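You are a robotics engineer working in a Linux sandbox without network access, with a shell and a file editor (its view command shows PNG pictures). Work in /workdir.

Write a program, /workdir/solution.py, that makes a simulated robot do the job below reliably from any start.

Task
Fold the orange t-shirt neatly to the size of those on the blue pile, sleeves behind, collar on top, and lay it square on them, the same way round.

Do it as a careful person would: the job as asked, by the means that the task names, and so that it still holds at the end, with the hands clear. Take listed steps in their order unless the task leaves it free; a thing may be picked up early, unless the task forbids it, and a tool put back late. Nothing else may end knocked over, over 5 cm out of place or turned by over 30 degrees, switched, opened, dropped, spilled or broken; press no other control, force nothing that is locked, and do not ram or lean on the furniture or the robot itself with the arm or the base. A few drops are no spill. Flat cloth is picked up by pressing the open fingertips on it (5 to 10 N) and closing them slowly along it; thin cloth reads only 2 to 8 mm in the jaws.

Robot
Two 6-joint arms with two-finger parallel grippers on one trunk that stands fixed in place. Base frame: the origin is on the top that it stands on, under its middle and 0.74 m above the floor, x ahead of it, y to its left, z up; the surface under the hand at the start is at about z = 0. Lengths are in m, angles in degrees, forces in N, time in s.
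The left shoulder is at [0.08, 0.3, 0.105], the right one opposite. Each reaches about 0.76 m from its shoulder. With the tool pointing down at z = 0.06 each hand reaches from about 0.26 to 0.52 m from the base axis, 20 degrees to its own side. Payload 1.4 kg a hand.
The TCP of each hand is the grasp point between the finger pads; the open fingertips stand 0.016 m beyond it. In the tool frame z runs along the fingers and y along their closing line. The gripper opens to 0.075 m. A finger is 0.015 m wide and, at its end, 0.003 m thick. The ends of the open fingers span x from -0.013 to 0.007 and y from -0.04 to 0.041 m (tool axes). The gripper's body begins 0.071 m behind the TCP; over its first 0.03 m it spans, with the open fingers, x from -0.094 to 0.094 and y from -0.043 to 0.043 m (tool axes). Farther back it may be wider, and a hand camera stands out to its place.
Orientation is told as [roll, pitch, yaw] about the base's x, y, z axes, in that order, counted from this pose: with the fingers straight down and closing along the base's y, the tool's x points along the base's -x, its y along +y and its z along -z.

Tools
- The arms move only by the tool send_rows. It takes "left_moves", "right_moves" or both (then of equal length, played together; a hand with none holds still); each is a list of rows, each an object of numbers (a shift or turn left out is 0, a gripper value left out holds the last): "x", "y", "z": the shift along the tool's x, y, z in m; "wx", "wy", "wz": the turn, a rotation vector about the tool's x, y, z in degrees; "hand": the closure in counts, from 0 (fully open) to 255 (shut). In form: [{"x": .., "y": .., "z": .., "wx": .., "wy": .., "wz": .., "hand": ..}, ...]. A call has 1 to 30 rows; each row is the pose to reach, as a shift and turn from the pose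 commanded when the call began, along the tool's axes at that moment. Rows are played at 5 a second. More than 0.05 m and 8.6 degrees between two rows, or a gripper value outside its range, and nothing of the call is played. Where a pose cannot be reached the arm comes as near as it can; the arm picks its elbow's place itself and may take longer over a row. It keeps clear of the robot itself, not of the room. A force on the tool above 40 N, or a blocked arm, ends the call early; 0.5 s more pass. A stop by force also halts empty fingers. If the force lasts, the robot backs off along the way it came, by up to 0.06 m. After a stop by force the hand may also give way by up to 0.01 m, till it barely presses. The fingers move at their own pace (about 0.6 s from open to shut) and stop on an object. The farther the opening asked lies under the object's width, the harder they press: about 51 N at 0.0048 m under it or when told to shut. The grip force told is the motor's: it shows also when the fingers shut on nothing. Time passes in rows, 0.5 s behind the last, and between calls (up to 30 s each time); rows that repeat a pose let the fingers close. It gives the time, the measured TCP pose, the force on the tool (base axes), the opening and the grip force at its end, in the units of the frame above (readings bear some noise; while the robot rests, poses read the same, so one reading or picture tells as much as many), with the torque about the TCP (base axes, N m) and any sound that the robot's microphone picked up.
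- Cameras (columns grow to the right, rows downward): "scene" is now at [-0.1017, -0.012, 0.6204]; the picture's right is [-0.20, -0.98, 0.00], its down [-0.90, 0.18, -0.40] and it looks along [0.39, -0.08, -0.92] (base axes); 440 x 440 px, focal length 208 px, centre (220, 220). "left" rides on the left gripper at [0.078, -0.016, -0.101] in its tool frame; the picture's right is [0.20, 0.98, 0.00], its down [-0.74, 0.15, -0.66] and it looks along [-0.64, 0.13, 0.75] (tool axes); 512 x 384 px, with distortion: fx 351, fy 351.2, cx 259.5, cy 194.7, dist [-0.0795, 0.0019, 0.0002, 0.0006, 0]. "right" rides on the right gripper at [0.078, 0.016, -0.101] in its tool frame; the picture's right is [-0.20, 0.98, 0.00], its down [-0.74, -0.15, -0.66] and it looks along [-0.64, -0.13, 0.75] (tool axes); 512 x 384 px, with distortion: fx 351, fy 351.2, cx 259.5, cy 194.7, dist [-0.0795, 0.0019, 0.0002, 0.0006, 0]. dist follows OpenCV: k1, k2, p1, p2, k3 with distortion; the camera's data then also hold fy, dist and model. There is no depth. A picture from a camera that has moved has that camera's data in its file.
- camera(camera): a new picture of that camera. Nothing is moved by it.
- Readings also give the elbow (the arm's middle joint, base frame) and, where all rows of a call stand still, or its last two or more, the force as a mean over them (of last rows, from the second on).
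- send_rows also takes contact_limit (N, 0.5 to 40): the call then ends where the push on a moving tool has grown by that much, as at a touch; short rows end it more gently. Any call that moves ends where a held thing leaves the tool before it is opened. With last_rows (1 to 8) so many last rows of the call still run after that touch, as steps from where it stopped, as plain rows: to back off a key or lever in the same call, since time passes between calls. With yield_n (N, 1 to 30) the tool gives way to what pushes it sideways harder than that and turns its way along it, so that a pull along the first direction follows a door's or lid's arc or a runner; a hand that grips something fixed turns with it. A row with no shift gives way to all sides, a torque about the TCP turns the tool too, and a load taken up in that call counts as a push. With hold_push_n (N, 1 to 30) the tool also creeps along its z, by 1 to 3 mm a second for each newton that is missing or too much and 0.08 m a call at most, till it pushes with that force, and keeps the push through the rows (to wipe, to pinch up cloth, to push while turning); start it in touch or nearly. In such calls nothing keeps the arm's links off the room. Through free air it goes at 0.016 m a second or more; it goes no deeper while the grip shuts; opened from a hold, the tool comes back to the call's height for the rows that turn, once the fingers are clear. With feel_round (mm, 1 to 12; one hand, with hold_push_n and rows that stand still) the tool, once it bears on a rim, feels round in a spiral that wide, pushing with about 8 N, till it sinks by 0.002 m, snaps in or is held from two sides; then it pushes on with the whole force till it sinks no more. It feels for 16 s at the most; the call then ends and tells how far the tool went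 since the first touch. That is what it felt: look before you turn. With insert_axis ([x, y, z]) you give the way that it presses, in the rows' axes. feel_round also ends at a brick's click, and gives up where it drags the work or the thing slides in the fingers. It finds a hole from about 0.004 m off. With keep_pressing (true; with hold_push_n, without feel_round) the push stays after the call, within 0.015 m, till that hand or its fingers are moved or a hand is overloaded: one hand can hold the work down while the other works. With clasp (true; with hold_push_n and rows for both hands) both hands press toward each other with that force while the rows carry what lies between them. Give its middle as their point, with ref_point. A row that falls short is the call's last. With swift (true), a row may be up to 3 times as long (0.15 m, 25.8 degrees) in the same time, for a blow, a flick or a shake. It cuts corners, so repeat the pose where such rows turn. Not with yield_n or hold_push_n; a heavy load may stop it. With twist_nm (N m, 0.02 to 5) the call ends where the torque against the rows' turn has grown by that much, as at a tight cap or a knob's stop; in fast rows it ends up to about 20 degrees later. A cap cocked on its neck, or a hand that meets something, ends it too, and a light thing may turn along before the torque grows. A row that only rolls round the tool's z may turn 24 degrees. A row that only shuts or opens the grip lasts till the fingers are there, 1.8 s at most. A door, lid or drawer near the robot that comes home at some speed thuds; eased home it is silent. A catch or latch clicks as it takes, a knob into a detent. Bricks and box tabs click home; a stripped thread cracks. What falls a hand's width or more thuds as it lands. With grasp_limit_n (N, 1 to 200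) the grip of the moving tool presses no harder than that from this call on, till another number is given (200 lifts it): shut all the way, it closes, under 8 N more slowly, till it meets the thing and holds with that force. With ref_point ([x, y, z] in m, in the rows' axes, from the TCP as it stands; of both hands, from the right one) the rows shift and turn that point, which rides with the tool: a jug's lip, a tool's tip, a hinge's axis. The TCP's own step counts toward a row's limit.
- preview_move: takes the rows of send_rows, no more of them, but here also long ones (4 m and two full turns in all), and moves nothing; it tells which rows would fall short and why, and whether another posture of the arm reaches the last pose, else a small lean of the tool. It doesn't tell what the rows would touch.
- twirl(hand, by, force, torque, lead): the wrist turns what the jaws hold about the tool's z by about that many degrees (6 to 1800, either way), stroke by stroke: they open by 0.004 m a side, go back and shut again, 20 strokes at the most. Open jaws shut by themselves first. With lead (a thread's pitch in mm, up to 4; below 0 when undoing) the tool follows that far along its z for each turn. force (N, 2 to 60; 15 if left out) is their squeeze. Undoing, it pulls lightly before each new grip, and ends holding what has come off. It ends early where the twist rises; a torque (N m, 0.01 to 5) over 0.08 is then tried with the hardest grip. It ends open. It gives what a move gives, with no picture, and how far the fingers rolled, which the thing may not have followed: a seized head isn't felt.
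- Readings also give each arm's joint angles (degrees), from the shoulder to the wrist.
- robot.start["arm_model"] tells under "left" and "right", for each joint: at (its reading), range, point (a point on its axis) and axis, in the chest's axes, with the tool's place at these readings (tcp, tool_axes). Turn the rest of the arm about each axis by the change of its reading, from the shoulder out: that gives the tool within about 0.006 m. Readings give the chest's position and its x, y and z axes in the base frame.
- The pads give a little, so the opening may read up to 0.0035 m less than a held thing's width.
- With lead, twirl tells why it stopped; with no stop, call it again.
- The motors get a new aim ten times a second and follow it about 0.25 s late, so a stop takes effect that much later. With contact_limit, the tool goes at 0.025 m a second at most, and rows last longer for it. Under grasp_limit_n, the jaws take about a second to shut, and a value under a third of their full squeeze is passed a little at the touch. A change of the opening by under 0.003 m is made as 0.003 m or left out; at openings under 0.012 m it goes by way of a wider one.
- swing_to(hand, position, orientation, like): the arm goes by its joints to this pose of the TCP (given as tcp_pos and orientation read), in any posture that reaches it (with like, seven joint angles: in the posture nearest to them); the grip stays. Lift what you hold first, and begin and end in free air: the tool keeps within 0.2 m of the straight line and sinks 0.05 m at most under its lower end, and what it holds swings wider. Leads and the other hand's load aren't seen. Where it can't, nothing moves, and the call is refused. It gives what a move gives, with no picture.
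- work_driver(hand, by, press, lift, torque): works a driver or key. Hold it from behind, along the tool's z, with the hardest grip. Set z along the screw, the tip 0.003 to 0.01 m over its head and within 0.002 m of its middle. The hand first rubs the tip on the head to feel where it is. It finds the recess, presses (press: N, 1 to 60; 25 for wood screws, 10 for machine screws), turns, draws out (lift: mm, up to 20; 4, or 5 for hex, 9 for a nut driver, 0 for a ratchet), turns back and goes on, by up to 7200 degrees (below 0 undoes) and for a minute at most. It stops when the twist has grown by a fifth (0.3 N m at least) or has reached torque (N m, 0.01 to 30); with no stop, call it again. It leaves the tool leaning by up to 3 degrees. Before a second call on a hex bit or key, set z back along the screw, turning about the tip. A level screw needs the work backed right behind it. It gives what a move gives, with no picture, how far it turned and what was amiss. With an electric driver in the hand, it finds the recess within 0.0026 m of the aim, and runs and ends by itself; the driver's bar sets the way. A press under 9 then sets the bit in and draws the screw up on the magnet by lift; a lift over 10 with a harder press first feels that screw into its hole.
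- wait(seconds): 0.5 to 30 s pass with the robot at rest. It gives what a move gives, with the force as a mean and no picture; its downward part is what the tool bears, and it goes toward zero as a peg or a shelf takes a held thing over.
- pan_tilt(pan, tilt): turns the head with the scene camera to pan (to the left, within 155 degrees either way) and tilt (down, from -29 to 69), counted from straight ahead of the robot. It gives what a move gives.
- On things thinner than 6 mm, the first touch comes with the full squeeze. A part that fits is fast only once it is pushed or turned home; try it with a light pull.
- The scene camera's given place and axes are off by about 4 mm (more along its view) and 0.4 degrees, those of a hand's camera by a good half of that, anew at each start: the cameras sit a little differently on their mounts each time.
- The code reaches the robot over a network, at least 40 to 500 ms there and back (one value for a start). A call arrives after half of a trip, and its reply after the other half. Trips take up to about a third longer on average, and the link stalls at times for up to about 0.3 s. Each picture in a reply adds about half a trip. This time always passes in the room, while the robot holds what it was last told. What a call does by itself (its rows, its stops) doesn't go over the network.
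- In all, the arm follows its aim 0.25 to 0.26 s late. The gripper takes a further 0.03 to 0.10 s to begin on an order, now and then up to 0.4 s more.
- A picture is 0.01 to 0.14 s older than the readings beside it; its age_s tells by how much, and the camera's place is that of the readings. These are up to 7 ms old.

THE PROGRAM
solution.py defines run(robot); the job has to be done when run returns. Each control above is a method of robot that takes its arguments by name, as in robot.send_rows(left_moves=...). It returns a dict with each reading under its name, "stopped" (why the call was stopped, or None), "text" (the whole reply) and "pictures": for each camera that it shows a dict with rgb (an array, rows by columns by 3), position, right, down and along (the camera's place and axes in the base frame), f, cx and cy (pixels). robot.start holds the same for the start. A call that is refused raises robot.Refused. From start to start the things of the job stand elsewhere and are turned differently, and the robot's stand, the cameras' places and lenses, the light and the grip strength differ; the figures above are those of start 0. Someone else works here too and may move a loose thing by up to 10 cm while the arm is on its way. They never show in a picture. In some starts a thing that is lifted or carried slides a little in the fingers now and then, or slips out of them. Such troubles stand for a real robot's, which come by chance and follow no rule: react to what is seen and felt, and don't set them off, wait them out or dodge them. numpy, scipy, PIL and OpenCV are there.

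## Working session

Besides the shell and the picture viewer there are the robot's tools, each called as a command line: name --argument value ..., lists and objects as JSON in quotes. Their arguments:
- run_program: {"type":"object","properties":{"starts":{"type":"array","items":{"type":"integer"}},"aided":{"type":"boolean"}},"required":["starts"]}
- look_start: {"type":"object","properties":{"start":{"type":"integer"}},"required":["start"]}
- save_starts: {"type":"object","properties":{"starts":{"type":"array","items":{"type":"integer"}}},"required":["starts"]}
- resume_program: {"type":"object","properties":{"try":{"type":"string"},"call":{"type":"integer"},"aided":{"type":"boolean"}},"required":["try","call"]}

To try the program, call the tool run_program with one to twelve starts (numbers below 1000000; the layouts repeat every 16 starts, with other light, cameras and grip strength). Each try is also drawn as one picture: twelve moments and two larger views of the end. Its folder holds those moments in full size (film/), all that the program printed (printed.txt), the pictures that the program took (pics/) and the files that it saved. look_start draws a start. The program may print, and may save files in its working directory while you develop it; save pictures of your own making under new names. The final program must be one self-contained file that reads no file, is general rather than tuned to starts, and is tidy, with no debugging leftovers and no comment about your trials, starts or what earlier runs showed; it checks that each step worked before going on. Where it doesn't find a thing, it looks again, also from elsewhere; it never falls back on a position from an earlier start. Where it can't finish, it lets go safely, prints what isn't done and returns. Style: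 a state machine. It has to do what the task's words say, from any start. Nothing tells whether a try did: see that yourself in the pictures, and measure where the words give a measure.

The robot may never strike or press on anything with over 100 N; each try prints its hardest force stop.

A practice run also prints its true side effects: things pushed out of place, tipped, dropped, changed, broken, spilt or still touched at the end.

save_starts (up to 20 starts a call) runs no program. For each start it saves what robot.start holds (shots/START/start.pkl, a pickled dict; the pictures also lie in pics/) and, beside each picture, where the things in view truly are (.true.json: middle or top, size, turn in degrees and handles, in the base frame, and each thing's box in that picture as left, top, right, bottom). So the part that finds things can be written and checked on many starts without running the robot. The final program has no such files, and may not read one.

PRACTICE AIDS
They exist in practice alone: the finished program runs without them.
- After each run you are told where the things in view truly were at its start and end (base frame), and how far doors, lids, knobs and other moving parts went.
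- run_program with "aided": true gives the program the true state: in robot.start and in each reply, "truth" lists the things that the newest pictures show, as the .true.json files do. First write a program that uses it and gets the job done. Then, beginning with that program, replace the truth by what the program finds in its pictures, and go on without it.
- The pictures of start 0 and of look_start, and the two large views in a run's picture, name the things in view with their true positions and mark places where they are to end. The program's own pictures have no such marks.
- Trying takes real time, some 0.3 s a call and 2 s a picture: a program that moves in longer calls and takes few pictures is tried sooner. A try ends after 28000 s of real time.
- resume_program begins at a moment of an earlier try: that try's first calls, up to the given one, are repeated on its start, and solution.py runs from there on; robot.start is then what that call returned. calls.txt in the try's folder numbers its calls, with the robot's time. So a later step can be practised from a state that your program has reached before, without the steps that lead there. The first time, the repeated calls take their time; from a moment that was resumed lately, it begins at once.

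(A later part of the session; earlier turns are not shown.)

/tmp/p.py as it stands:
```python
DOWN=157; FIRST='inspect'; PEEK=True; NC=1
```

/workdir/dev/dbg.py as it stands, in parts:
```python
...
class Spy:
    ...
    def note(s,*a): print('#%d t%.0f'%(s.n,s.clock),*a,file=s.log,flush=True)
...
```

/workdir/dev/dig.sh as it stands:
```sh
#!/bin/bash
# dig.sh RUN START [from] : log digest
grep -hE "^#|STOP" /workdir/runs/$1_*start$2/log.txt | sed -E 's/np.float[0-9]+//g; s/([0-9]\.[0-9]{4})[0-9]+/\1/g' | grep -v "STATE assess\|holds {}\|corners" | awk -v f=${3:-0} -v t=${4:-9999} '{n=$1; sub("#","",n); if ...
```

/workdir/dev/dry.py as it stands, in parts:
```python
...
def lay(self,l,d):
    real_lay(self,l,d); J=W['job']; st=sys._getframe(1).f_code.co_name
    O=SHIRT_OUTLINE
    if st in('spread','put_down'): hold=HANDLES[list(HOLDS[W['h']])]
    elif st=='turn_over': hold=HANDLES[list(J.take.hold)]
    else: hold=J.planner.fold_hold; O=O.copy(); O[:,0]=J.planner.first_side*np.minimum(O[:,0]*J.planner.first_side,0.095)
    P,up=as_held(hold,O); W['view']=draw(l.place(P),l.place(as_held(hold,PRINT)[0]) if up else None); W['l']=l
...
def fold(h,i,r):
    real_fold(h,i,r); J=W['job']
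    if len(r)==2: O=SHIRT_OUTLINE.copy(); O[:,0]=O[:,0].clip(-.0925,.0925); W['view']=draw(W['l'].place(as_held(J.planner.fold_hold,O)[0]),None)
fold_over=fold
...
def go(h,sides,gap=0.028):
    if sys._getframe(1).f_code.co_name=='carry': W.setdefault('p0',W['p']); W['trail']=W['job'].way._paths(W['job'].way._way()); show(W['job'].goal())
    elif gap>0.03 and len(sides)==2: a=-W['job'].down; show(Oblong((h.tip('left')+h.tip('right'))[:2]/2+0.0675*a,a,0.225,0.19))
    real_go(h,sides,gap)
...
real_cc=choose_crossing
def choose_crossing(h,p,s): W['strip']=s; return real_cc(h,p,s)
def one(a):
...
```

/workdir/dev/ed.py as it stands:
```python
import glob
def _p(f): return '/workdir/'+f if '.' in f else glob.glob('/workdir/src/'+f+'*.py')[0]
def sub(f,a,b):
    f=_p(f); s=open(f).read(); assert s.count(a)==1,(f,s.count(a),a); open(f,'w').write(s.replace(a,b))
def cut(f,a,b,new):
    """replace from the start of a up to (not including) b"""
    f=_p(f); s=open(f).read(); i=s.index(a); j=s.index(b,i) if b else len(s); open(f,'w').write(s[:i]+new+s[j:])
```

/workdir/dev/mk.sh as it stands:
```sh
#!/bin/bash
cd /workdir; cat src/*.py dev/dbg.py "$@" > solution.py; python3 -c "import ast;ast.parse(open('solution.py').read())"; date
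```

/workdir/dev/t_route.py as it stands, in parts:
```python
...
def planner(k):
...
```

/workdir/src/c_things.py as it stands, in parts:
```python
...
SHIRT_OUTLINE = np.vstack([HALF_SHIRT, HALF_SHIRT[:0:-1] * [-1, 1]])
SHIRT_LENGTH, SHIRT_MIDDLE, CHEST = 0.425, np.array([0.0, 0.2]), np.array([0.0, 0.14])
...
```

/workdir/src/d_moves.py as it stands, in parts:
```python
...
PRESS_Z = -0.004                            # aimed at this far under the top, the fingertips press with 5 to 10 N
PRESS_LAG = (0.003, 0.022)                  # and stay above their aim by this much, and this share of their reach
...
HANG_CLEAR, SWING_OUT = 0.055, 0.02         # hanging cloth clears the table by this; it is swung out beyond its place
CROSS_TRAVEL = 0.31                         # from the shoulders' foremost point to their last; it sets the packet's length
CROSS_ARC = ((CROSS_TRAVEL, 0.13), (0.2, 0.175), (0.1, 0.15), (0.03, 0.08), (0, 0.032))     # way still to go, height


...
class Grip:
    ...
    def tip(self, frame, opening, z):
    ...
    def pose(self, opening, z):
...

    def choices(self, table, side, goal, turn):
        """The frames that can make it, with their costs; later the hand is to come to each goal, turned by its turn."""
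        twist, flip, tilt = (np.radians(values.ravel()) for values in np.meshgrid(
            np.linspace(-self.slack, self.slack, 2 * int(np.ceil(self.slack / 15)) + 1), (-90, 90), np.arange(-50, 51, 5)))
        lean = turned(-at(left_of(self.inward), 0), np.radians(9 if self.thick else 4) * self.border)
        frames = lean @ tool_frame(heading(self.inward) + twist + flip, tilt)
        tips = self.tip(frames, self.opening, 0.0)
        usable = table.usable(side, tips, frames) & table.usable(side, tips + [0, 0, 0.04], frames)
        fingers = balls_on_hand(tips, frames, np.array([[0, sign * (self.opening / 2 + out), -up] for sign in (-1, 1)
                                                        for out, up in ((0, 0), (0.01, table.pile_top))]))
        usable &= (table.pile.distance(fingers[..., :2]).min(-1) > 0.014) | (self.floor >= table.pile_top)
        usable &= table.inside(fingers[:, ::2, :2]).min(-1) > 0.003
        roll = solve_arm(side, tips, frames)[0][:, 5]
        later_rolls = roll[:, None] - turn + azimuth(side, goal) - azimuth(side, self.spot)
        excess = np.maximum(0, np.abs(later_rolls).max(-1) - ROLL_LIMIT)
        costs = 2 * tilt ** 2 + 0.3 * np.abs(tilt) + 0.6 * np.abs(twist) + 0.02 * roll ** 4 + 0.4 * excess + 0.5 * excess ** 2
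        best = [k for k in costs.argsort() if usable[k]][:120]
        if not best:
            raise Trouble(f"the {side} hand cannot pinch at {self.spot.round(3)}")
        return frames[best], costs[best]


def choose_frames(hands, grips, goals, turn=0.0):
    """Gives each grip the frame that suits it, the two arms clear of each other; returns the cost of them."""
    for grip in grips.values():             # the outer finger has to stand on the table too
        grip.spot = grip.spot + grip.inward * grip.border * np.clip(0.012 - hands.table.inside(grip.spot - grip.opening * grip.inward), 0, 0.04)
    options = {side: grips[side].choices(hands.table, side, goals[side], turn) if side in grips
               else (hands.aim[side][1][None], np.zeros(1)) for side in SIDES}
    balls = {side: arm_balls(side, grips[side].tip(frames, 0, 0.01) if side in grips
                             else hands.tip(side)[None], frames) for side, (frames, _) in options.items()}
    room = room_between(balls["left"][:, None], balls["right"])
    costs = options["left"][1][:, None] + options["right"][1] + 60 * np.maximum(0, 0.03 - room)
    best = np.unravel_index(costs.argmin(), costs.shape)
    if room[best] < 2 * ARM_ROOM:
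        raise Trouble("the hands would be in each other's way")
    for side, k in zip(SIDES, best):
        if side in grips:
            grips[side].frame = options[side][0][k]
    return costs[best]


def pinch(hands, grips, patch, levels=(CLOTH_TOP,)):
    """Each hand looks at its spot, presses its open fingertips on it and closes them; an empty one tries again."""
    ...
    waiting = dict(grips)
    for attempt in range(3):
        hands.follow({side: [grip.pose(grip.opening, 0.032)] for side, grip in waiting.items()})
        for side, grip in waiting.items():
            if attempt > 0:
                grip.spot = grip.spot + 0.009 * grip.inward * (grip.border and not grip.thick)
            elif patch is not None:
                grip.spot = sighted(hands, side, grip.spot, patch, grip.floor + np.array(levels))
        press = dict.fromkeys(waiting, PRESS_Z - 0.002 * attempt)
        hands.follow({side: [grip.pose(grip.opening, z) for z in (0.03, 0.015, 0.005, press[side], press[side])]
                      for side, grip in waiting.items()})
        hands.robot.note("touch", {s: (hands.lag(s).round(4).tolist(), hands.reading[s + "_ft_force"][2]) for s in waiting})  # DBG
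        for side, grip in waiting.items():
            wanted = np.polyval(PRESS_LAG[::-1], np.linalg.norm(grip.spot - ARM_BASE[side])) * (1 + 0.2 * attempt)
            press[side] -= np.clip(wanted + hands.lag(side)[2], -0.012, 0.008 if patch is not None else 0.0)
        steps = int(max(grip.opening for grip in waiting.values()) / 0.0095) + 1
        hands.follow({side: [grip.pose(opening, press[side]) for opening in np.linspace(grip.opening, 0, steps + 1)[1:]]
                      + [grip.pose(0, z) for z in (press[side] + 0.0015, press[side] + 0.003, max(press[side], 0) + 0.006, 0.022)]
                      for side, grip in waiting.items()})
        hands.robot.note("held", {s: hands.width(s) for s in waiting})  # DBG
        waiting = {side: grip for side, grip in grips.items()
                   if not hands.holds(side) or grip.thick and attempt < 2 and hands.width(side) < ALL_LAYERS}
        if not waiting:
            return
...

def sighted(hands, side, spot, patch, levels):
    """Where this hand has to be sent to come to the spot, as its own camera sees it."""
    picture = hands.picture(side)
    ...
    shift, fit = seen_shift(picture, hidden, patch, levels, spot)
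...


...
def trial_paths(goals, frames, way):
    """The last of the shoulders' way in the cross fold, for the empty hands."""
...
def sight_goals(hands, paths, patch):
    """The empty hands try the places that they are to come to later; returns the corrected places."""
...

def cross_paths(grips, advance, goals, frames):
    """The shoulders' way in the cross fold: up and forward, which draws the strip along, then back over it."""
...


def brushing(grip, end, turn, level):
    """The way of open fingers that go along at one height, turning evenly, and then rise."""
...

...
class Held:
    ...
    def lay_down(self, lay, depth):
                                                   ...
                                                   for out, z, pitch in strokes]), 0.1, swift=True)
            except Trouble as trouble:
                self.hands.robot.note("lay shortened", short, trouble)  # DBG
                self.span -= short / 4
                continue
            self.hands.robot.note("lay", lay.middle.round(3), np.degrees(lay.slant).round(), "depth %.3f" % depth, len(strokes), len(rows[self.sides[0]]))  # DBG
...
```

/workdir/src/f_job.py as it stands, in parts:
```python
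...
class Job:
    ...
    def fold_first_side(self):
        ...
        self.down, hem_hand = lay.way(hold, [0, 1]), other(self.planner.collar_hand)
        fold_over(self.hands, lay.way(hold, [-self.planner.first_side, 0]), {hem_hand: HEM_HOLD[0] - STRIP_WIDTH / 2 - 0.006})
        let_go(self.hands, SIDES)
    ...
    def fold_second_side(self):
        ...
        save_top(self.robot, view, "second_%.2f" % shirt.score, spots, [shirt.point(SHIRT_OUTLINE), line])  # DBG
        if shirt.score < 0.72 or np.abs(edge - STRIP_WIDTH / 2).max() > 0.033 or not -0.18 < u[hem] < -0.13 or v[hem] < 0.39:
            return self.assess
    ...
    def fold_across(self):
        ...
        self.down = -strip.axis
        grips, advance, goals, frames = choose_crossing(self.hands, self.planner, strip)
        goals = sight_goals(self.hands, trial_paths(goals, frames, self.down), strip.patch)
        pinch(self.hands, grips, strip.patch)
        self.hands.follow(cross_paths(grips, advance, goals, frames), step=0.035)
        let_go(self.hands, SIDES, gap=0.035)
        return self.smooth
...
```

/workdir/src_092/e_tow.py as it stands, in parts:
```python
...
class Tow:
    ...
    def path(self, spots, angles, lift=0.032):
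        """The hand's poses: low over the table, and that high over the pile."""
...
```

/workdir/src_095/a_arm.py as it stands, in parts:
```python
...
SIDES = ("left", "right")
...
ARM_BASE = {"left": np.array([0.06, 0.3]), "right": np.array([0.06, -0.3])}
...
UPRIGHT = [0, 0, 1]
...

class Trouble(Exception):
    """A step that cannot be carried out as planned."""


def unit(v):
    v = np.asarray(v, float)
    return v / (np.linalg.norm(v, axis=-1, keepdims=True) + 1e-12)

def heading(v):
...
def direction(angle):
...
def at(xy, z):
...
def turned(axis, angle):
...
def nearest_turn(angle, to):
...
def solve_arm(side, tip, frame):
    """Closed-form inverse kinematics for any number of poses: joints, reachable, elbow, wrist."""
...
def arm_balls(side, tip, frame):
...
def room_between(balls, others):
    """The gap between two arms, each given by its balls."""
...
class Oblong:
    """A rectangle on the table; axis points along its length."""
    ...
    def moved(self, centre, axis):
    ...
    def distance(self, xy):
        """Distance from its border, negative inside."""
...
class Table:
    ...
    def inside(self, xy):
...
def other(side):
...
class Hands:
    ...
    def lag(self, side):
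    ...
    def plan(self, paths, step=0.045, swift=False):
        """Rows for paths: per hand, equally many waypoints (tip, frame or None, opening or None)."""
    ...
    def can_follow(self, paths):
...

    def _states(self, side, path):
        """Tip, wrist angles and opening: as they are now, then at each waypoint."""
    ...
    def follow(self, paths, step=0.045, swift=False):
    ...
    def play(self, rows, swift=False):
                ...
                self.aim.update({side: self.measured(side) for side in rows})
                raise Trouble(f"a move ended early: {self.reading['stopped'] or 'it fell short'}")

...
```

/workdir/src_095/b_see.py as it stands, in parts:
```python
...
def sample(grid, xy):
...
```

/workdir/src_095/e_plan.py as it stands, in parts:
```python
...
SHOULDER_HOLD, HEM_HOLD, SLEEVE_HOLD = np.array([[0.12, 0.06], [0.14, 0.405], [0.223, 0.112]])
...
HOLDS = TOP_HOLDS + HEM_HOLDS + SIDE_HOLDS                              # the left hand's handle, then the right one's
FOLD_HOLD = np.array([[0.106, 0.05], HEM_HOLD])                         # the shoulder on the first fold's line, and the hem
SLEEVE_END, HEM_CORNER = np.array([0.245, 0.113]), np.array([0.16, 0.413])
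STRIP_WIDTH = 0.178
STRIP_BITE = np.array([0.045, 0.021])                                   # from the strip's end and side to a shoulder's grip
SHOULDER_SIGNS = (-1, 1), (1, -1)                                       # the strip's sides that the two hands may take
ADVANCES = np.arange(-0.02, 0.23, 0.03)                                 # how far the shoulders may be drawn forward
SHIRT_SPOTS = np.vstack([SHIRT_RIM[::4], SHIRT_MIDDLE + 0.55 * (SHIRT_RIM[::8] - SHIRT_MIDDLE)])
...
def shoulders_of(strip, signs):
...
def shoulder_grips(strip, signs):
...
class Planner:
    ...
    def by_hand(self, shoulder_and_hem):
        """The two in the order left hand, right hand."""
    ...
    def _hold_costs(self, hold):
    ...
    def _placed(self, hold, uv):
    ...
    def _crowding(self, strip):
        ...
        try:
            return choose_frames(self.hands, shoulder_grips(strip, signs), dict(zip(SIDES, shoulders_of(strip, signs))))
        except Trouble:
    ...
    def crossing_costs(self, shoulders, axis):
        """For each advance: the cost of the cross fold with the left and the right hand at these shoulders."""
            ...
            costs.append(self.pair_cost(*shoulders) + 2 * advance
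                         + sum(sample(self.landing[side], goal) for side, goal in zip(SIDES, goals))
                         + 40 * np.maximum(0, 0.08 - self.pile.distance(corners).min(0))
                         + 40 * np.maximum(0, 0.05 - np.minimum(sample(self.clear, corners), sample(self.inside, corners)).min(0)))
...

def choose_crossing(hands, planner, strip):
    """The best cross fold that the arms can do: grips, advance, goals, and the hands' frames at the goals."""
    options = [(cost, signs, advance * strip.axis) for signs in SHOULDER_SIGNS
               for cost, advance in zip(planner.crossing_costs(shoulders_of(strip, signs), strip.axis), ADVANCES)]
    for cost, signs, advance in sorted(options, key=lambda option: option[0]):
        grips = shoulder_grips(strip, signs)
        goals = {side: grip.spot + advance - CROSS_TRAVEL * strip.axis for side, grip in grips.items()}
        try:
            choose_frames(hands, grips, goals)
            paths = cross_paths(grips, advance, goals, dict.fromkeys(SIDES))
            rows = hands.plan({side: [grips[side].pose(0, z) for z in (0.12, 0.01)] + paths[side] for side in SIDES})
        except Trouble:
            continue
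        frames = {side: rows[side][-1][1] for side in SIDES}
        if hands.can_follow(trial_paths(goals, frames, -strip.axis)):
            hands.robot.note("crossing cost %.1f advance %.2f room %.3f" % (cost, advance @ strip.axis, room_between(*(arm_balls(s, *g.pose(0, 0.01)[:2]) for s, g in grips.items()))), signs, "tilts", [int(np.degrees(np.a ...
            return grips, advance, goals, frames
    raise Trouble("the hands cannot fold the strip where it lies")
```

View /tmp/a.png

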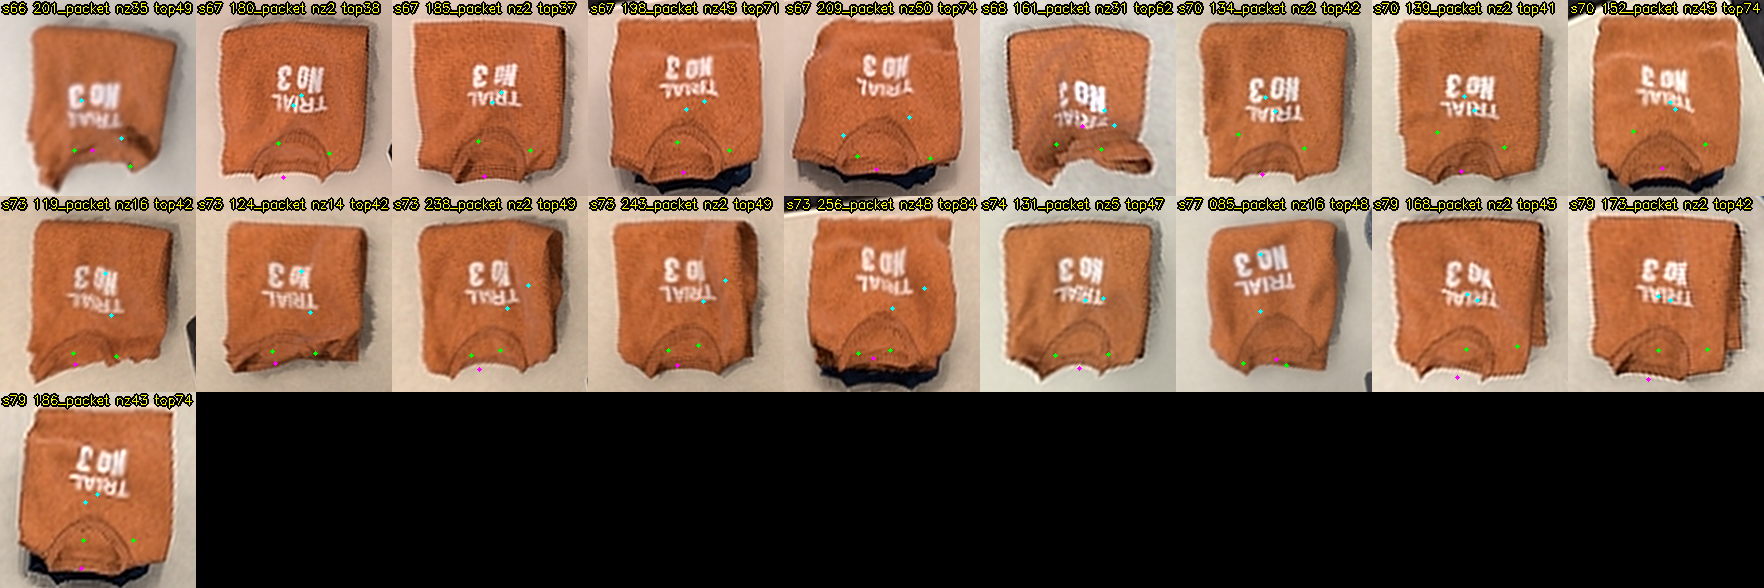

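```bash
cd /workdir; cat > /tmp/ed1.py <<'EOF'
exec(open('/workdir/dev/ed.py').read())
sub('a_arm','''class Trouble(Exception):
    """A step that cannot be carried out as planned."""
''','''class Trouble(Exception):
    """A step that cannot be carried out as planned."""


class Stopped(Trouble):
    """A move that ended early."""
''')
sub('a_arm','raise Trouble(f"a move ended early','raise Stopped(f"a move ended early')
cut('d_moves','        press = dict.fromkeys(waiting, PRESS_Z','        steps = int(','''        press = touch(hands, waiting, PRESS_Z - 0.002 * attempt)
        for side, grip in waiting.items():
            wanted = np.polyval(PRESS_LAG[::-1], np.linalg.norm(grip.spot - ARM_BASE[side])) * (1 + 0.2 * attempt)
            press[side] -= np.clip(wanted + hands.lag(side)[2], -0.012, 0.008 if patch is not None else 0.0)
''')
sub('d_moves','''def sighted(hands''','''def touch(hands, grips, depth):
    """Sets the open fingertips down, less deep where that was too hard; returns the height aimed at for each hand."""
    try:
        hands.follow({side: [grip.pose(grip.opening, z) for z in (0.03, 0.015, 0.005, depth, depth)] for side, grip in grips.items()})
    except Stopped:
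        depth += 0.006
        hands.follow({side: [grip.pose(grip.opening, z) for z in (0.03, 0.02, 0.012, 0.006, depth, depth)] for side, grip in grips.items()})
    hands.robot.note("touch", {s: (hands.lag(s).round(4).tolist(), hands.reading[s + "_ft_force"][2]) for s in grips})  # DBG
    return dict.fromkeys(grips, depth)


def sighted(hands''')
sub('d_moves','''CROSS_TRAVEL = 0.31                         # from the shoulders' foremost point to their last; it sets the packet's length
CROSS_ARC = ((CROSS_TRAVEL, 0.13), (0.2, 0.175), (0.1, 0.15), (0.03, 0.08), (0, 0.032))     # way still to go, height
''','''CROSS_TRAVEL = 0.33                         # from the shoulders' foremost point to their last; it sets the packet's length
# The way still to go, the height, and the share of the roll that the wrists have made.
CROSS_ARC = ((CROSS_TRAVEL, 0.13, 0), (0.21, 0.175, 0.5), (0.105, 0.15, 1), (0.03, 0.08, 1), (0, 0.032, 1))
CROSS_ROLL = np.radians(75)                 # rolled inward, the fingers let the collar turn over with the rest
''')
sub('d_moves','''def choose_frames(hands, grips, goals, turn=0.0):
    """Gives each grip the frame that suits it, the two arms clear of each other; returns the cost of them."""
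''','''def choose_frames(hands, grips, goals, turns=(0.0, 0.0)):
    """Gives each grip the frame that suits it, the two arms clear of each other; returns the cost of them."""
    turns = dict(zip(SIDES, np.broadcast_to(turns, 2)))
''')
sub('d_moves','goals[side], turn) if side in grips','goals[side], turns[side]) if side in grips')
cut('d_moves','def cross_paths','def brushing','''def cross_paths(grips, advance, goals, rolls, frames):
    """The shoulders' way in the cross fold: up and forward, which draws the strip along, then back over it."""
    paths = {}
    for (side, goal), roll in zip(goals.items(), rolls):
        first, taut = grips[side].spot + advance, CROSS_TAUT * unit(goal - goals[other(side)])
        paths[side] = [(at(grips[side].spot, 0.05), None, None)] + [
            (at(goal + taut + back / CROSS_TRAVEL * (first - goal), z),
             frames[side] if frames and share == 1 else grips[side].frame @ turned(UPRIGHT, -share * roll), None)
            for back, z, share in CROSS_ARC]
    return paths


''')
sub('d_moves','CROSS_ROLL = np','CROSS_TAUT = 0.003\nCROSS_ROLL = np')
cut('e_plan','def choose_crossing',None,'''def choose_crossing(hands, planner, strip):
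    """The best cross fold that the arms can do: grips, advance, goals, the wrists' rolls, and their frames at the goals."""
    options = [(cost, signs, advance * strip.axis) for signs in SHOULDER_SIGNS
               for cost, advance in zip(planner.crossing_costs(shoulders_of(strip, signs), strip.axis), ADVANCES)]
    for cost, signs, advance in sorted(options, key=lambda option: option[0]):
        grips, rolls = shoulder_grips(strip, signs), -CROSS_ROLL * np.array(signs)
        goals = {side: grip.spot + advance - CROSS_TRAVEL * strip.axis for side, grip in grips.items()}
        try:
            choose_frames(hands, grips, goals, rolls)
            paths = cross_paths(grips, advance, goals, rolls, None)
            rows = hands.plan({side: [grips[side].pose(0, z) for z in (0.12, 0.01)] + paths[side] for side in SIDES})
        except Trouble:
            continue
        frames = {side: rows[side][-1][1] for side in SIDES}
        if hands.can_follow(trial_paths(goals, frames, -strip.axis)):
            hands.robot.note("crossing cost %.1f advance %.2f room %.3f" % (cost, advance @ strip.axis, room_between(*(arm_balls(s, *g.pose(0, 0.01)[:2]) for s, g in grips.items()))), signs, "tilts", [int(np.degrees(np.arccos(-f[2, 2]))) for f in [g.frame for g in grips.values()] + list(frames.values())], "rolls", [int(np.degrees(nearest_turn(heading(frames[s][:, 1]) - heading(grips[s].frame[:, 1]), 0))) for s in SIDES], "q6", [int(np.degrees(solve_arm(s, *r[k][:2])[0][5])) for k in (-len(rows["left"]) // 2 - 2, -1) for s, r in rows.items()])  # DBG
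            return grips, advance, goals, rolls, frames
    raise Trouble("the hands cannot fold the strip where it lies")
''')
sub('e_plan','40 * np.maximum(0, 0.08 - self.pile.distance(corners).min(0))','40 * np.maximum(0, 0.06 - self.pile.distance(corners).min(0))')
sub('e_plan','ADVANCES = np.arange(-0.02, 0.23, 0.03) ','ADVANCES = np.arange(-0.02, 0.26, 0.03) ')
sub('e_plan','''            return choose_frames(self.hands, shoulder_grips(strip, signs), dict(zip(SIDES, shoulders_of(strip, signs))))''','''            goals = dict(zip(SIDES, shoulders_of(strip, signs) - 0.15 * strip.axis))
            return choose_frames(self.hands, shoulder_grips(strip, signs), goals, -CROSS_ROLL * np.array(signs))''')
sub('f_job','''        grips, advance, goals, frames = choose_crossing(self.hands, self.planner, strip)
        goals = sight_goals(self.hands, trial_paths(goals, frames, self.down), strip.patch)
        pinch(self.hands, grips, strip.patch)
        self.hands.follow(cross_paths(grips, advance, goals, frames), step=0.035)
''','''        grips, advance, goals, rolls, frames = choose_crossing(self.hands, self.planner, strip)
        seen = sight_goals(self.hands, trial_paths(goals, frames, self.down), strip.patch)
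        pinch(self.hands, grips, strip.patch)
        shifts = [seen[side] - goals[side] for side in SIDES]
        ways = (cross_paths(grips, advance + nearer, {side: seen[side] + nearer - less * np.mean(shifts, 0) for side in SIDES}, rolls, frames)
                for less in (0, 0.5, 1) for nearer in np.outer((0, 0.02, 0.04), strip.axis))
        self.hands.follow(self.hands.first_open(ways), step=0.035)
''')
sub('a_arm','''    def _states(self''','''    def first_open(self, ways):
        """The first of these paths that the hands can follow."""
        for paths in ways:
            if self.can_follow(paths):
                return paths
        raise Trouble("no way is open to the hands")

    def _states(self''')
sub('e_plan','FOLD_HOLD = np.array([[0.106, 0.05], HEM_HOLD])','FOLD_HOLD = np.array([[0.101, 0.05], HEM_HOLD])')
sub('e_plan','STRIP_WIDTH = 0.178','STRIP_WIDTH = 0.172')
sub('f_job','HEM_HOLD[0] - STRIP_WIDTH / 2 - 0.006}','HEM_HOLD[0] - STRIP_WIDTH / 2 - 0.004}')
sub('f_job','np.abs(edge - STRIP_WIDTH / 2).max() > 0.033','(np.abs(edge - STRIP_WIDTH / 2 - 0.004) > [0.019, 0.03]).any()')
sub('dev/dry.py','(h.tip(\'left\')+h.tip(\'right\'))[:2]/2+0.0675*a','(h.tip(\'left\')+h.tip(\'right\'))[:2]/2+0.0675*a')
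EOF
python3 /tmp/ed1.py; cat > dev/t_cross.py <<'EOF'
# cross-fold planning on the strips of a batch: t_cross.py RUN
import sys,os,re; sys.path.insert(0,'/workdir/dev')
exec(open('/workdir/dev/t_route.py').read().split('def one(k)')[0])
if os.environ.get('X'): exec(os.environ['X'])
def one(a):
    st,x,y,h,l,w=a; P,T=planner(st%16); P.hands.table=T; P.table=T; strip=Oblong((x,y),direction(np.radians(h)),l,w-0.008); t0=time.process_time()
    try: choose_crossing(P.hands,P,strip); o=[l for l in open('log.txt') if 'crossing' in l][-1].split('crossing')[1].strip()
    except Trouble as e: o=e
    print(st,st%16,'cpu %.0f'%(time.process_time()-t0),o,flush=True)
A={}
for f in sorted(glob.glob(f'/workdir/runs/{sys.argv[1]}_*/log.txt')):
    for m in re.findall(r'STRIP \[ *(\S+) +(\S+) *\] (\S+) (\S+) x (\S+)',open(f).read())[:1]: st=int(f.split('start')[1].split('/')[0]); A[st]=(st,*map(float,m))
import multiprocessing as mp
with mp.Pool(2) as p: p.map(one,list(A.values()),1)
EOF
python3 dev/t_cross.py 096
```

```text
66 2 cpu 1 cost 0.7 advance 0.16 room 0.031 (-1, 1) tilts [20, 19, 20, 16] rolls [72, -72] q6 [-33, 25, -47, 110]
64 0 cpu 1 cost 0.7 advance 0.19 room 0.033 (-1, 1) tilts [25, 15, 35, 15] rolls [68, -73] q6 [-17, 27, -113, 74]
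67 3 cpu 1 cost 1.6 advance 0.19 room 0.034 (-1, 1) tilts [6, 25, 6, 23] rolls [74, -58] q6 [-40, 37, -50, 113]
68 4 cpu 1 cost 0.5 advance 0.13 room 0.029 (-1, 1) tilts [25, 5, 36, 5] rolls [66, -74] q6 [-48, 20, -113, 54]
72 8 cpu 0 the hands cannot fold the strip where it lies
70 6 cpu 1 cost 0.7 advance 0.19 room 0.031 (-1, 1) tilts [15, 20, 15, 17] rolls [73, -64] q6 [-45, 30, -73, 113]
73 9 cpu 1 cost 1.5 advance 0.16 room 0.033 (-1, 1) tilts [30, 14, 19, 16] rolls [37, -72] q6 [-37, 26, -33, 113]
74 10 cpu 1 cost 1.3 advance 0.16 room 0.031 (-1, 1) tilts [15, 20, 15, 19] rolls [73, -64] q6 [-37, 28, -57, 113]
77 13 cpu 1 cost 0.8 advance 0.19 room 0.030 (-1, 1) tilts [5, 31, 5, 29] rolls [74, -49] q6 [-50, 43, -76, 113]
79 15 cpu 1 cost 1.1 advance 0.19 room 0.034 (-1, 1) tilts [15, 20, 15, 17] rolls [73, -66] q6 [-42, 31, -74, 113]
```

```bash
cd /workdir; cat > /tmp/ed1.py <<'EOF'
exec(open('/workdir/dev/ed.py').read())
sub('e_plan','''    options = [(cost, signs, advance * strip.axis) for signs in SHOULDER_SIGNS
''','''    options = [(cost + 1.5 * (1 - share), signs, advance * strip.axis, share) for signs in SHOULDER_SIGNS for share in (1, 0.5, 0)
''')
sub('e_plan','''    for cost, signs, advance in sorted(options, key=lambda option: option[0]):
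        grips, rolls = shoulder_grips(strip, signs), -CROSS_ROLL * np.array(signs)''','''    for cost, signs, advance, share in sorted(options, key=lambda option: option[0]):
        grips, rolls = shoulder_grips(strip, signs), -share * CROSS_ROLL * np.array(signs)''')
sub('e_plan','''        except Trouble:
            continue
        frames''','''        except Trouble as trouble:
            hands.robot.note("no way %.1f %.2f" % (cost, advance @ strip.axis), share, trouble)  # DBG
            continue
        frames''')
EOF
python3 /tmp/ed1.py; python3 dev/t_cross.py 096 | grep "^72"; grep "no way" /tmp/fk_start8_c/log.txt | head -20; cat dev/e10.py dev/e8.py;  echo "DOWN=65; FIRST='fold_across'; PEEK=False; NC=0" > /tmp/p.py; dev/mk.sh dev/e8.py dev/e10.py /tmp/p.py
```

```text
72 8 cpu 0 the hands cannot fold the strip where it lies
#3 t1 no way 2.5 0.13 1 the right hand cannot pinch at [0.274 0.058]
#3 t1 no way 2.9 0.10 1 the right hand cannot pinch at [0.274 0.058]
#3 t1 no way 3.3 0.13 0.5 the right hand cannot pinch at [0.274 0.058]
#3 t1 no way 3.4 0.07 1 the right hand cannot pinch at [0.274 0.058]
#3 t1 no way 3.6 0.10 0.5 the right hand cannot pinch at [0.274 0.058]
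#3 t1 no way 4.0 0.13 0 the right hand cannot pinch at [0.274 0.058]
#3 t1 no way 4.1 0.07 0.5 the right hand cannot pinch at [0.274 0.058]
#3 t1 no way 4.4 0.10 0 the right hand cannot pinch at [0.274 0.058]
#3 t1 no way 4.9 0.07 0 the right hand cannot pinch at [0.274 0.058]
#3 t1 no way 6.7 0.16 1 the right hand cannot pinch at [0.274 0.058]
#3 t1 no way 6.9 0.22 1 the right hand cannot pinch at [0.274 0.058]
#3 t1 no way 7.4 0.16 0.5 the right hand cannot pinch at [0.274 0.058]
#3 t1 no way 7.6 0.22 0.5 the right hand cannot pinch at [0.274 0.058]
#3 t1 no way 8.2 0.16 0 the right hand cannot pinch at [0.274 0.058]
#3 t1 no way 8.4 0.22 0 the right hand cannot pinch at [0.274 0.058]
#3 t1 no way 8.8 0.25 1 the right hand cannot pinch at [0.274 0.058]
#3 t1 no way 9.5 0.25 0.5 the right hand cannot pinch at [0.274 0.058]
#3 t1 no way 10.3 0.25 0 the right hand cannot pinch at [0.274 0.058]
#3 t1 no way 12.3 0.04 1 the right hand cannot pinch at [0.274 0.058]
#3 t1 no way 13.1 0.04 0.5 the right hand cannot pinch at [0.274 0.058]
def run(robot):
    robot=Spy(robot); job=Job(robot); job.down=direction(np.radians(DOWN))
    try:
        state=getattr(job,FIRST)
        while state not in (job.assess,job.finish):
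            robot.note('STATE',state.__name__); last=state; state=state()
            if last==job.inspect: true_pose(robot)
            if last==job.inspect and job.carries>=NC: break
        robot.note('NEXT',state.__name__)
        if PEEK: peek(job.hands,'left',at(job.packet.centre,0.05),0.36,40)
    except Exception as e:
        robot.note('EXC',traceback.format_exc()); print('EXC',e)
TIME_CAP=1e9
def peek(hands,side,target,dist=0.3,elev=45,shoot=True):
    az=azimuth(side,target); look=at(np.cos(np.radians(elev))*direction(az),-np.sin(np.radians(elev)))
    tip,frame=wrist_pose(side,np.array(target)-(dist-0.14)*look+[0,0,0.04],np.radians(-elev-35))
    hands.follow({side:[(tip,frame,FULL_OPENING)]},0.12,swift=True)
    if shoot: hands.picture(side)
def run(robot):
    robot=Spy(robot); job=Job(robot); job.down=direction(np.radians(DOWN))
    try:
        state=getattr(job,FIRST)
        while state not in (job.assess,job.finish):
            robot.note('STATE',state.__name__); last=state; state=state()
            if last==job.inspect: true_pose(robot)
            if last==job.inspect and job.tows: break
        if PEEK: peek(job.hands,'left',at(job.packet.centre,0.05),0.3,30)
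    except Exception as e:
        robot.note('EXC',traceback.format_exc()); print('EXC',e)
def peek(hands,side,target,dist=0.3,elev=45,shoot=True):
    g=np.stack(np.meshgrid(np.arange(0.2,0.55,0.04),SIGN[side]*np.arange(0,0.45,0.04),np.arange(0.08,0.36,0.04),np.radians(np.arange(-100,10,12)),np.radians([-50,-25,0,25,50]),np.radians([-60,-30,0,30,60])),-1).reshape(-1,6)
    tips=g[:,:3]; F=wrist_frame(side,tips,g[:,3:]); cam=tips+F@np.array([0.078,-0.016*SIGN[side],-0.117]); d=np.asarray(target)-cam; r=np.linalg.norm(d,axis=1)
    ax=F@unit([-0.45,0.1*SIGN[side],0.88]); cost=6*np.arccos((unit(d)*ax).sum(1))**2+30*(r-dist)**2+3*(np.arcsin(-d[:,2]/r)-np.radians(elev))**2+0.1*g[:,5]**2+100*(np.linalg.norm(tips-target,axis=1)<0.2)
    for k in cost.argsort()[:300]:
        path={side:[(tips[k],F[k],FULL_OPENING)]}
        if hands.table.usable(side,tips[k],F[k]) and hands.can_follow(path):
            hands.follow(path,0.12,swift=True); break
    if shoot: hands.picture(side)
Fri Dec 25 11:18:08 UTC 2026
```

```bash
cd /workdir; cat > /tmp/ed1.py <<'EOF'
exec(open('/workdir/dev/ed.py').read())
sub('d_moves','''    for grip in grips.values():             # the outer finger has to stand on the table too
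        grip.spot = grip.spot + grip.inward * grip.border * np.clip(0.012 - hands.table.inside(grip.spot - grip.opening * grip.inward), 0, 0.04)
''','''    for grip in grips.values():
        grip.make_room(hands.table)
''')
sub('d_moves','''    def choices(self''','''    def make_room(self, table):
        """Moves inward where the outer finger would stand off the table or at the pile."""
        outer = self.spot - self.opening * self.inward
        crowded = min(0.026 - table.pile.distance(outer), 0.015) * (self.floor < table.pile_top)
        self.spot = self.spot + self.inward * self.border * np.clip(max(0.012 - table.inside(outer), crowded), 0, 0.04)

    def choices(self''')
EOF
python3 /tmp/ed1.py; python3 dev/t_cross.py 096 | grep "^72"; grep "no way" /tmp/fk_start8_c/log.txt | head -5; dev/mk.sh dev/e8.py dev/e10.py /tmp/p.py
```

```text
72 8 cpu 80 cost 29.4 advance 0.19 room 0.031 (1, -1) tilts [28, 6, 54, 48] rolls [-13, 51] q6 [-64, 100, 21, 61]
#3 t1 no way 2.5 0.13 1 the arms would come too near each other
#3 t1 no way 2.9 0.10 1 the arms would come too near each other
#3 t1 no way 3.3 0.13 0.5 the arms would come too near each other
#3 t1 no way 3.4 0.07 1 the arms would come too near each other
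#3 t1 no way 3.6 0.10 0.5 the arms would come too near each other
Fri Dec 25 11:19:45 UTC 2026
```

resume_program --try "078_start33" --call 106 --aided true

```text
start 33: the program ran to its end; ended at 227 s after 20 calls; force stops 0; side effects: none; picture: runs/097_start33/film.png
truly, at the start (base frame, m): orange t-shirt middle [0.357, 0.169, 0.028], its own corners (two of the hem, then the upper outer ends) [[0.418, 0.147, 0.002], [0.396, 0.236, 0.002], [0.367, 0.265, 0.001], [0.395, 0.084, 0.001]], the middle of its top edge [0.258, 0.197, 0.002], 20% lying open; folded blue t-shirt middle [0.404, -0.183, 0.031], turned 81.0 degrees; folded blue t-shirt middle [0.394, -0.181, 0.01], turned 78.0 degrees
truly, at the end (base frame, m): orange t-shirt middle [0.22, 0.097, 0.013], its own corners (two of the hem, then the upper outer ends) [[0.204, 0.185, 0.015], [0.287, 0.144, 0.01], [0.227, 0.071, 0.013], [0.194, 0.178, 0.016]], the middle of its top edge [0.278, 0.199, 0.002], 30% lying open; folded blue t-shirt middle [0.404, -0.183, 0.031], turned 81.0 degrees; folded blue t-shirt middle [0.394, -0.181, 0.01], turned 78.0 degrees
```

```bash
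cd /workdir; dev/dig.sh 097 33 | grep -v "STATE\|touch"; python3 dev/zz.py 097_start33 0 280
```

```text
#5 t188 pile [ 0.406 -0.183] 171.0 0.2202 0.1897 0.5720 {'left': (0.5), 'right': (0.366)} {'left': (0.61), 'right': (0.476)}
#5 t188 STRIP [0.269 0.193] -117.0 0.428 x 0.197 fill 1.00 over 0.010
#5 t188 crossing cost 1.0 advance 0.19 room 0.031 (-1, 1) tilts [11, 19, 11, 16] rolls [74, -72] q6 [-43, 31, -63, 112]
#7 t207 shift left [-0.008  0.004] fit 0.97 lag [0.0016 0.0012 0.003 ] tilt 11
#8 t207 shift right [0. 0.] fit 0.98 lag [-0.0005  0.0007 -0.0031] tilt 16
#12 t212 shift left [0.006 0.024] fit 0.94 lag [-0.0004  0.0018 -0.0021] tilt 11
#13 t212 shift right [-0.004 -0.008] fit 0.99 lag [ 0.0002 -0.0004 -0.0031] tilt 19
#15 t216 held {'left': 0.0036, 'right': 0.0036}
#19 t226 CROSSED 0.211 x 0.205 fill 0.99 over 0.011
#20 t226 PACKET 0.211 x 0.205 fill 0.99 over 0.011 print True miss 0.481 off [-0.228  0.253] turn -109
#20 t226 CARRY left [0.22 0.06] -39.0 z [0.15  0.11  0.172] cost 2.3 (carry 0.6, as is 23.3) tilts [15, 17] tries 0
#20 t226 TRUE mid [ 0.231 -0.255] turn 73 size 0.208 x 0.182 neck [ 0.184 -0.358] top 0.037 pile [0.404, -0.183] 81.0
#20 t226 NEXT slide
```

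View /tmp/a.png

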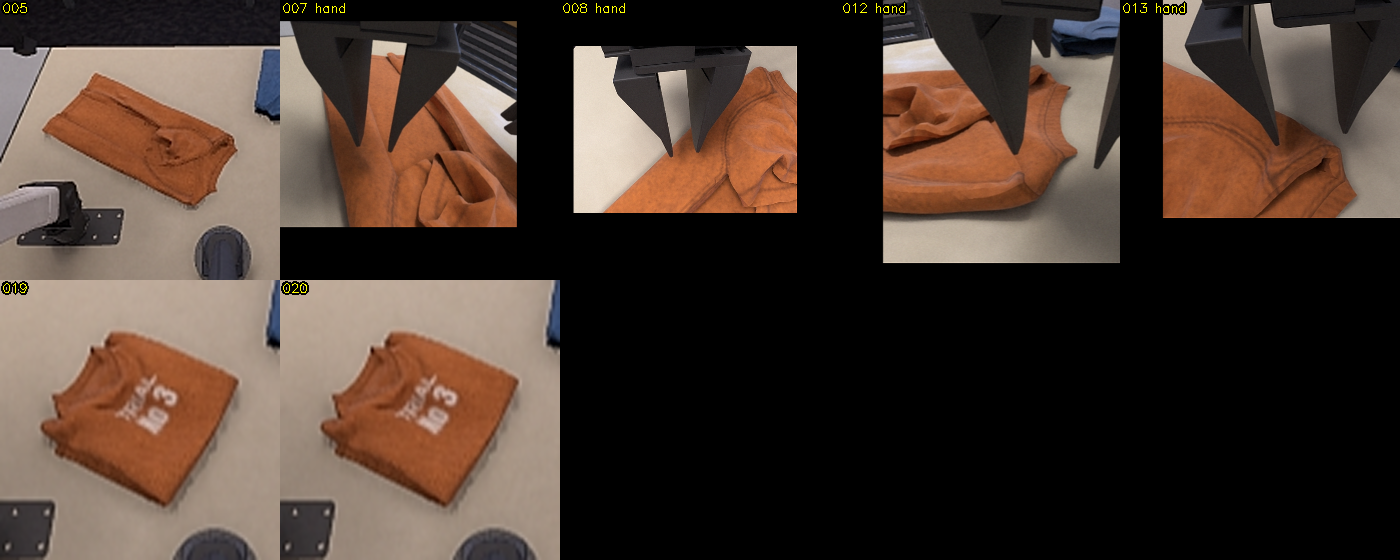

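```bash
cd /workdir; sed -i 's/^CROSS_TRAVEL = 0.33  /CROSS_TRAVEL = 0.34  /' src/d_moves.py; cat > /tmp/t8.py <<'EOF'
import sys,os,re; sys.path.insert(0,'/workdir/dev')
exec(open('/workdir/dev/t_route.py').read().split('def one(k)')[0])
k=int(sys.argv[1]); P,T=planner(k); P.hands.table=T; P.table=T; self=P
print(T.far,T.edge,T.room)
hold, second = self.fold_hold, np.array([SLEEVE_END, HEM_CORNER]) * [-self.first_side, 1]
c0 = self._hold_costs(hold); c1=0
for side, spot in zip(SIDES, self._placed(hold, self.by_hand(second))):
    c1 = c1+ 1.5 * sample(self.reach[side], spot) + 60 * np.maximum(0, 0.025 - sample(self.inside, spot))
rim = self._placed(hold, SHIRT_OUTLINE[SHIRT_OUTLINE[:, 0] * self.first_side < 0.14])
c2= 70 * np.maximum(0, 0.045 - self.pile.distance(rim).min(0))
middle, neck = self._placed(hold, np.array([[0, SHIRT_LENGTH / 2], [0, 0]]))
strips = Oblong(middle, neck - middle, SHIRT_LENGTH, STRIP_WIDTH + 0.008)
cc=np.array([self.crossing_costs(shoulders_of(strips, signs), strips.axis) for signs in SHOULDER_SIGNS]); c3=cc.min((0,1))
tot=c0+c1+c2+c3; seen=[]
for j in tot.argsort()[:1500]:
    if any(np.abs(middle[j]-m).max()<0.025 and abs(P.lays.slant[j]-s)<0.1 for m,s in seen): continue
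    seen.append((middle[j],P.lays.slant[j])); strip=strips.moved(middle[j],strips.axis[j]); res=''
    for a in cc[0,:,j].argsort()[:3]:
        signs=SHOULDER_SIGNS[0]; advance=ADVANCES[a]*strip.axis
        grips, rolls = shoulder_grips(strip, signs), -CROSS_ROLL * np.array(signs)
        goals = {side: grip.spot + advance - CROSS_TRAVEL * strip.axis for side, grip in grips.items()}; n=0
        try:
            choose_frames(P.hands, grips, goals, rolls); paths = cross_paths(grips, advance, goals, rolls, None)
            for n in range(1,7): P.hands.plan({side: [grips[side].pose(0, z) for z in (0.12, 0.01)] + paths[side][:n] for side in SIDES})
            res+=' %.2f:ok'%ADVANCES[a]
        except Trouble as e: res+=' %.2f:%d %s'%(ADVANCES[a],n,str(e)[4:14])
    print(middle[j].round(2),'%.0f'%np.degrees(heading(strip.axis)),'tot %.1f = lay %.1f second %.1f pile %.1f cross %.1f'%(tot[j],c0[j],c1[j],c2[j],c3[j]),res,flush=True)
    if len(seen)>11: break
EOF
python3 /tmp/t8.py 8
```

```text
0.5680000000000001 {'left': np.float64(0.488), 'right': np.float64(0.364)} {'left': np.float64(0.598), 'right': np.float64(0.474)}
[0.26 0.24] -109 tot 6.1 = lay 1.6 second 0.9 pile 1.3 cross 2.3  0.16:ok 0.13:6 arms would 0.10:ok
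[0.25 0.26] -102 tot 6.3 = lay 1.5 second 1.7 pile 0.8 cross 2.3  0.16:6 arms would 0.13:6 arms would 0.10:6 arms would
[0.28 0.23] -116 tot 6.6 = lay 1.9 second 0.4 pile 2.1 cross 2.3  0.13:0 hands woul 0.10:0 hands woul 0.16:0 hands woul
[0.33 0.26] -102 tot 6.9 = lay 0.8 second 3.0 pile 0.5 cross 2.4  0.19:ok 0.16:ok 0.22:ok
[0.24 0.26] -95 tot 6.9 = lay 1.0 second 2.1 pile 1.0 cross 2.7  0.16:6 arms would 0.13:ok 0.10:ok
[0.29 0.27] -95 tot 7.1 = lay 1.2 second 3.1 pile 0.2 cross 2.6  0.19:ok 0.16:ok 0.13:ok
[0.3  0.24] -95 tot 7.1 = lay 0.2 second 3.0 pile 1.5 cross 2.4  0.19:ok 0.16:ok 0.13:ok
[0.28 0.26] -102 tot 7.3 = lay 1.3 second 2.1 pile 1.5 cross 2.5  0.16:ok 0.13:6 arms would 0.19:ok
[0.33 0.23] -102 tot 7.3 = lay 0.4 second 2.5 pile 2.1 cross 2.4  0.16:ok 0.19:ok 0.13:ok
[0.29 0.24] -109 tot 7.4 = lay 1.5 second 1.2 pile 2.0 cross 2.6  0.13:ok 0.16:ok 0.10:ok
[0.25 0.23] -102 tot 7.5 = lay 1.2 second 1.1 pile 2.8 cross 2.4  0.13:0 hands woul 0.10:0 hands woul 0.07:0 hands woul
[0.3  0.22] -123 tot 7.8 = lay 2.2 second 0.5 pile 2.5 cross 2.6  0.13:0 hands woul 0.10:0 hands woul 0.07:0 hands woul
```

```bash
cd /workdir; cat > /tmp/ed1.py <<'EOF'
exec(open('/workdir/dev/ed.py').read())
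sub('e_plan','''                         + sum(sample(self.landing[side], goal) for side, goal in zip(SIDES, goals))
''','''                         + sum(sample(self.landing[side], goal) + 25 * np.maximum(0, 0.19 - np.linalg.norm(goal - ARM_BASE[side], axis=-1))
                               for side, goal in zip(SIDES, goals))
''')
sub('e_plan','''    for cost, signs, advance, share in sorted(options, key=lambda option: option[0]):''','''    for cost, signs, advance, share in sorted(options, key=lambda option: option[0])[:18]:''')
sub('dev/dry.py',"np.minimum(O[:,0]*J.planner.first_side,0.095)","np.minimum(O[:,0]*J.planner.first_side,0.09)")
sub('dev/dry.py',"clip(-.0925,.0925)","clip(-.09,.09)")
EOF
python3 /tmp/ed1.py; python3 /tmp/t8.py 8 | head -5; time python3 dev/dry.py 8:2 0:4 3:0 13:3 11:2 12:0 2>&1 | sed -E 's/crossing cost/X/g; s/\(carry [^)]*\)//g' | cut -c1-330
```

```text
0.5680000000000001 {'left': np.float64(0.488), 'right': np.float64(0.364)} {'left': np.float64(0.598), 'right': np.float64(0.474)}
[0.28 0.23] -116 tot 6.8 = lay 1.9 second 0.4 pile 2.1 cross 2.5  0.13:0 hands woul 0.10:0 hands woul 0.07:0 hands woul
[0.33 0.26] -102 tot 6.9 = lay 0.8 second 3.0 pile 0.5 cross 2.4  0.19:ok 0.16:ok 0.22:ok
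[0.26 0.24] -109 tot 7.2 = lay 1.6 second 0.9 pile 1.3 cross 3.4  0.13:6 arms would 0.16:ok 0.10:ok
[0.3  0.24] -95 tot 7.3 = lay 0.2 second 3.0 pile 1.5 cross 2.6  0.19:ok 0.16:ok 0.13:ok
8:2 clock 174 cpu 31 spre turn32 turn21 turn30 fold second strip crossed packet packet packet | finish | X 2.6 advance 0.16 room 0.034 (-1, 1) tilts [31, 3, 31, 33] rolls [70, -77] q6 [113, 33, 93, 113] CARRY left [0.3 0.18] -22.0 z [0.245 0.02 0.17 ] cost 5.2  tilts [35, 7] tries 3 CARRY 0 [0.3 0.18] -21.0 z [0.245 0.02 0.17 ] 
0:4 clock 135 cpu 40 spre turn12 fold second strip crossed packet packet packet | finish | X 0.7 advance 0.19 room 0.034 (-1, 1) tilts [25, 10, 36, 10] rolls [64, -74] q6 [-20, 31, -113, 56] CARRY left [0.5 0.06] 160.0 z [0.15 0.11 0.172] cost 2.7  tilts [19, 17] tries 1 CARRY 0 [0.5 0.06] 160.0 z [0.15 0.11 0.172] cost 0.9  til
3:0 clock 169 cpu 39 spre turn32 turn21 turn30 fold second strip crossed packet packet packet | finish | X 1.4 advance 0.19 room 0.033 (-1, 1) tilts [21, 19, 21, 18] rolls [72, -65] q6 [-44, 41, -37, 113] CARRY left [0.26 0.12] -39.0 z [0.15 0.11 0.172] cost 2.4  tilts [13, 12] tries 0 CARRY 0 [0.26 0.119] -39.0 z [0.15 0.11 0.1
13:3 clock 155 cpu 39 spre turn23 turn30 fold second strip crossed packet packet packet | finish | X 0.6 advance 0.16 room 0.028 (-1, 1) tilts [5, 20, 5, 17] rolls [74, -65] q6 [-24, 26, -57, 113] CARRY left [0.24 0.06] -22.0 z [0.245 0.02 0.2 ] cost 5.0  tilts [7, 35] tries 0 CARRY 0 [0.239 0.059] -21.0 z [0.245 0.02 0.2 ] cost
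11:2 clock 164 cpu 37 spre turn32 turn03 turn12 fold second strip crossed packet packet | finish | X 0.5 advance 0.16 room 0.034 (-1, 1) tilts [25, 10, 22, 10] rolls [59, -74] q6 [-13, 32, -113, 53] CARRY 0 [ 0.275 -0.047] 125.0 z [0.15 0.11 0.172] cost 1.6  tilts [21, 13] tries 0
12:0 clock 107 cpu 33 spre fold second strip crossed packet packet | finish | X 0.6 advance 0.16 room 0.030 (-1, 1) tilts [25, 10, 36, 10] rolls [67, -74] q6 [-20, 30, -113, 58] CARRY 0 [ 0.288 -0.055] 118.0 z [0.15 0.11 0.172] cost 1.3  tilts [21, 13] tries 0Traceback (most recent call last):
  File "/tmp/t8.py", line 27, in <module>
    print(middle[j].round(2),'%.0f'%np.degrees(heading(strip.axis)),'tot %.1f = lay %.1f second %.1f pile %.1f cross %.1f'%(tot[j],c0[j],c1[j],c2[j],c3[j]),res,flush=True)
    ~~~~~^^^^^^^^^^^^^^^^^^^^^^^^^^^^^^^^^^^^^^^^^^^^^^^^^^^^^^^^^^^^^^^^^^^^^^^^^^^^^^^^^^^^^^^^^^^^^^^^^^^^^^^^^^^^^^^^^^^^^^^^^^^^^^^^^^^^^^^^^^^^^^^^^^^^^^^^^^^^^^^^^^
BrokenPipeError: [Errno 32] Broken pipe
Exception ignored on flushing sys.stdout:
BrokenPipeError: [Errno 32] Broken pipe

real	1m53.992s
user	3m29.573s
sys	0m9.599s
```

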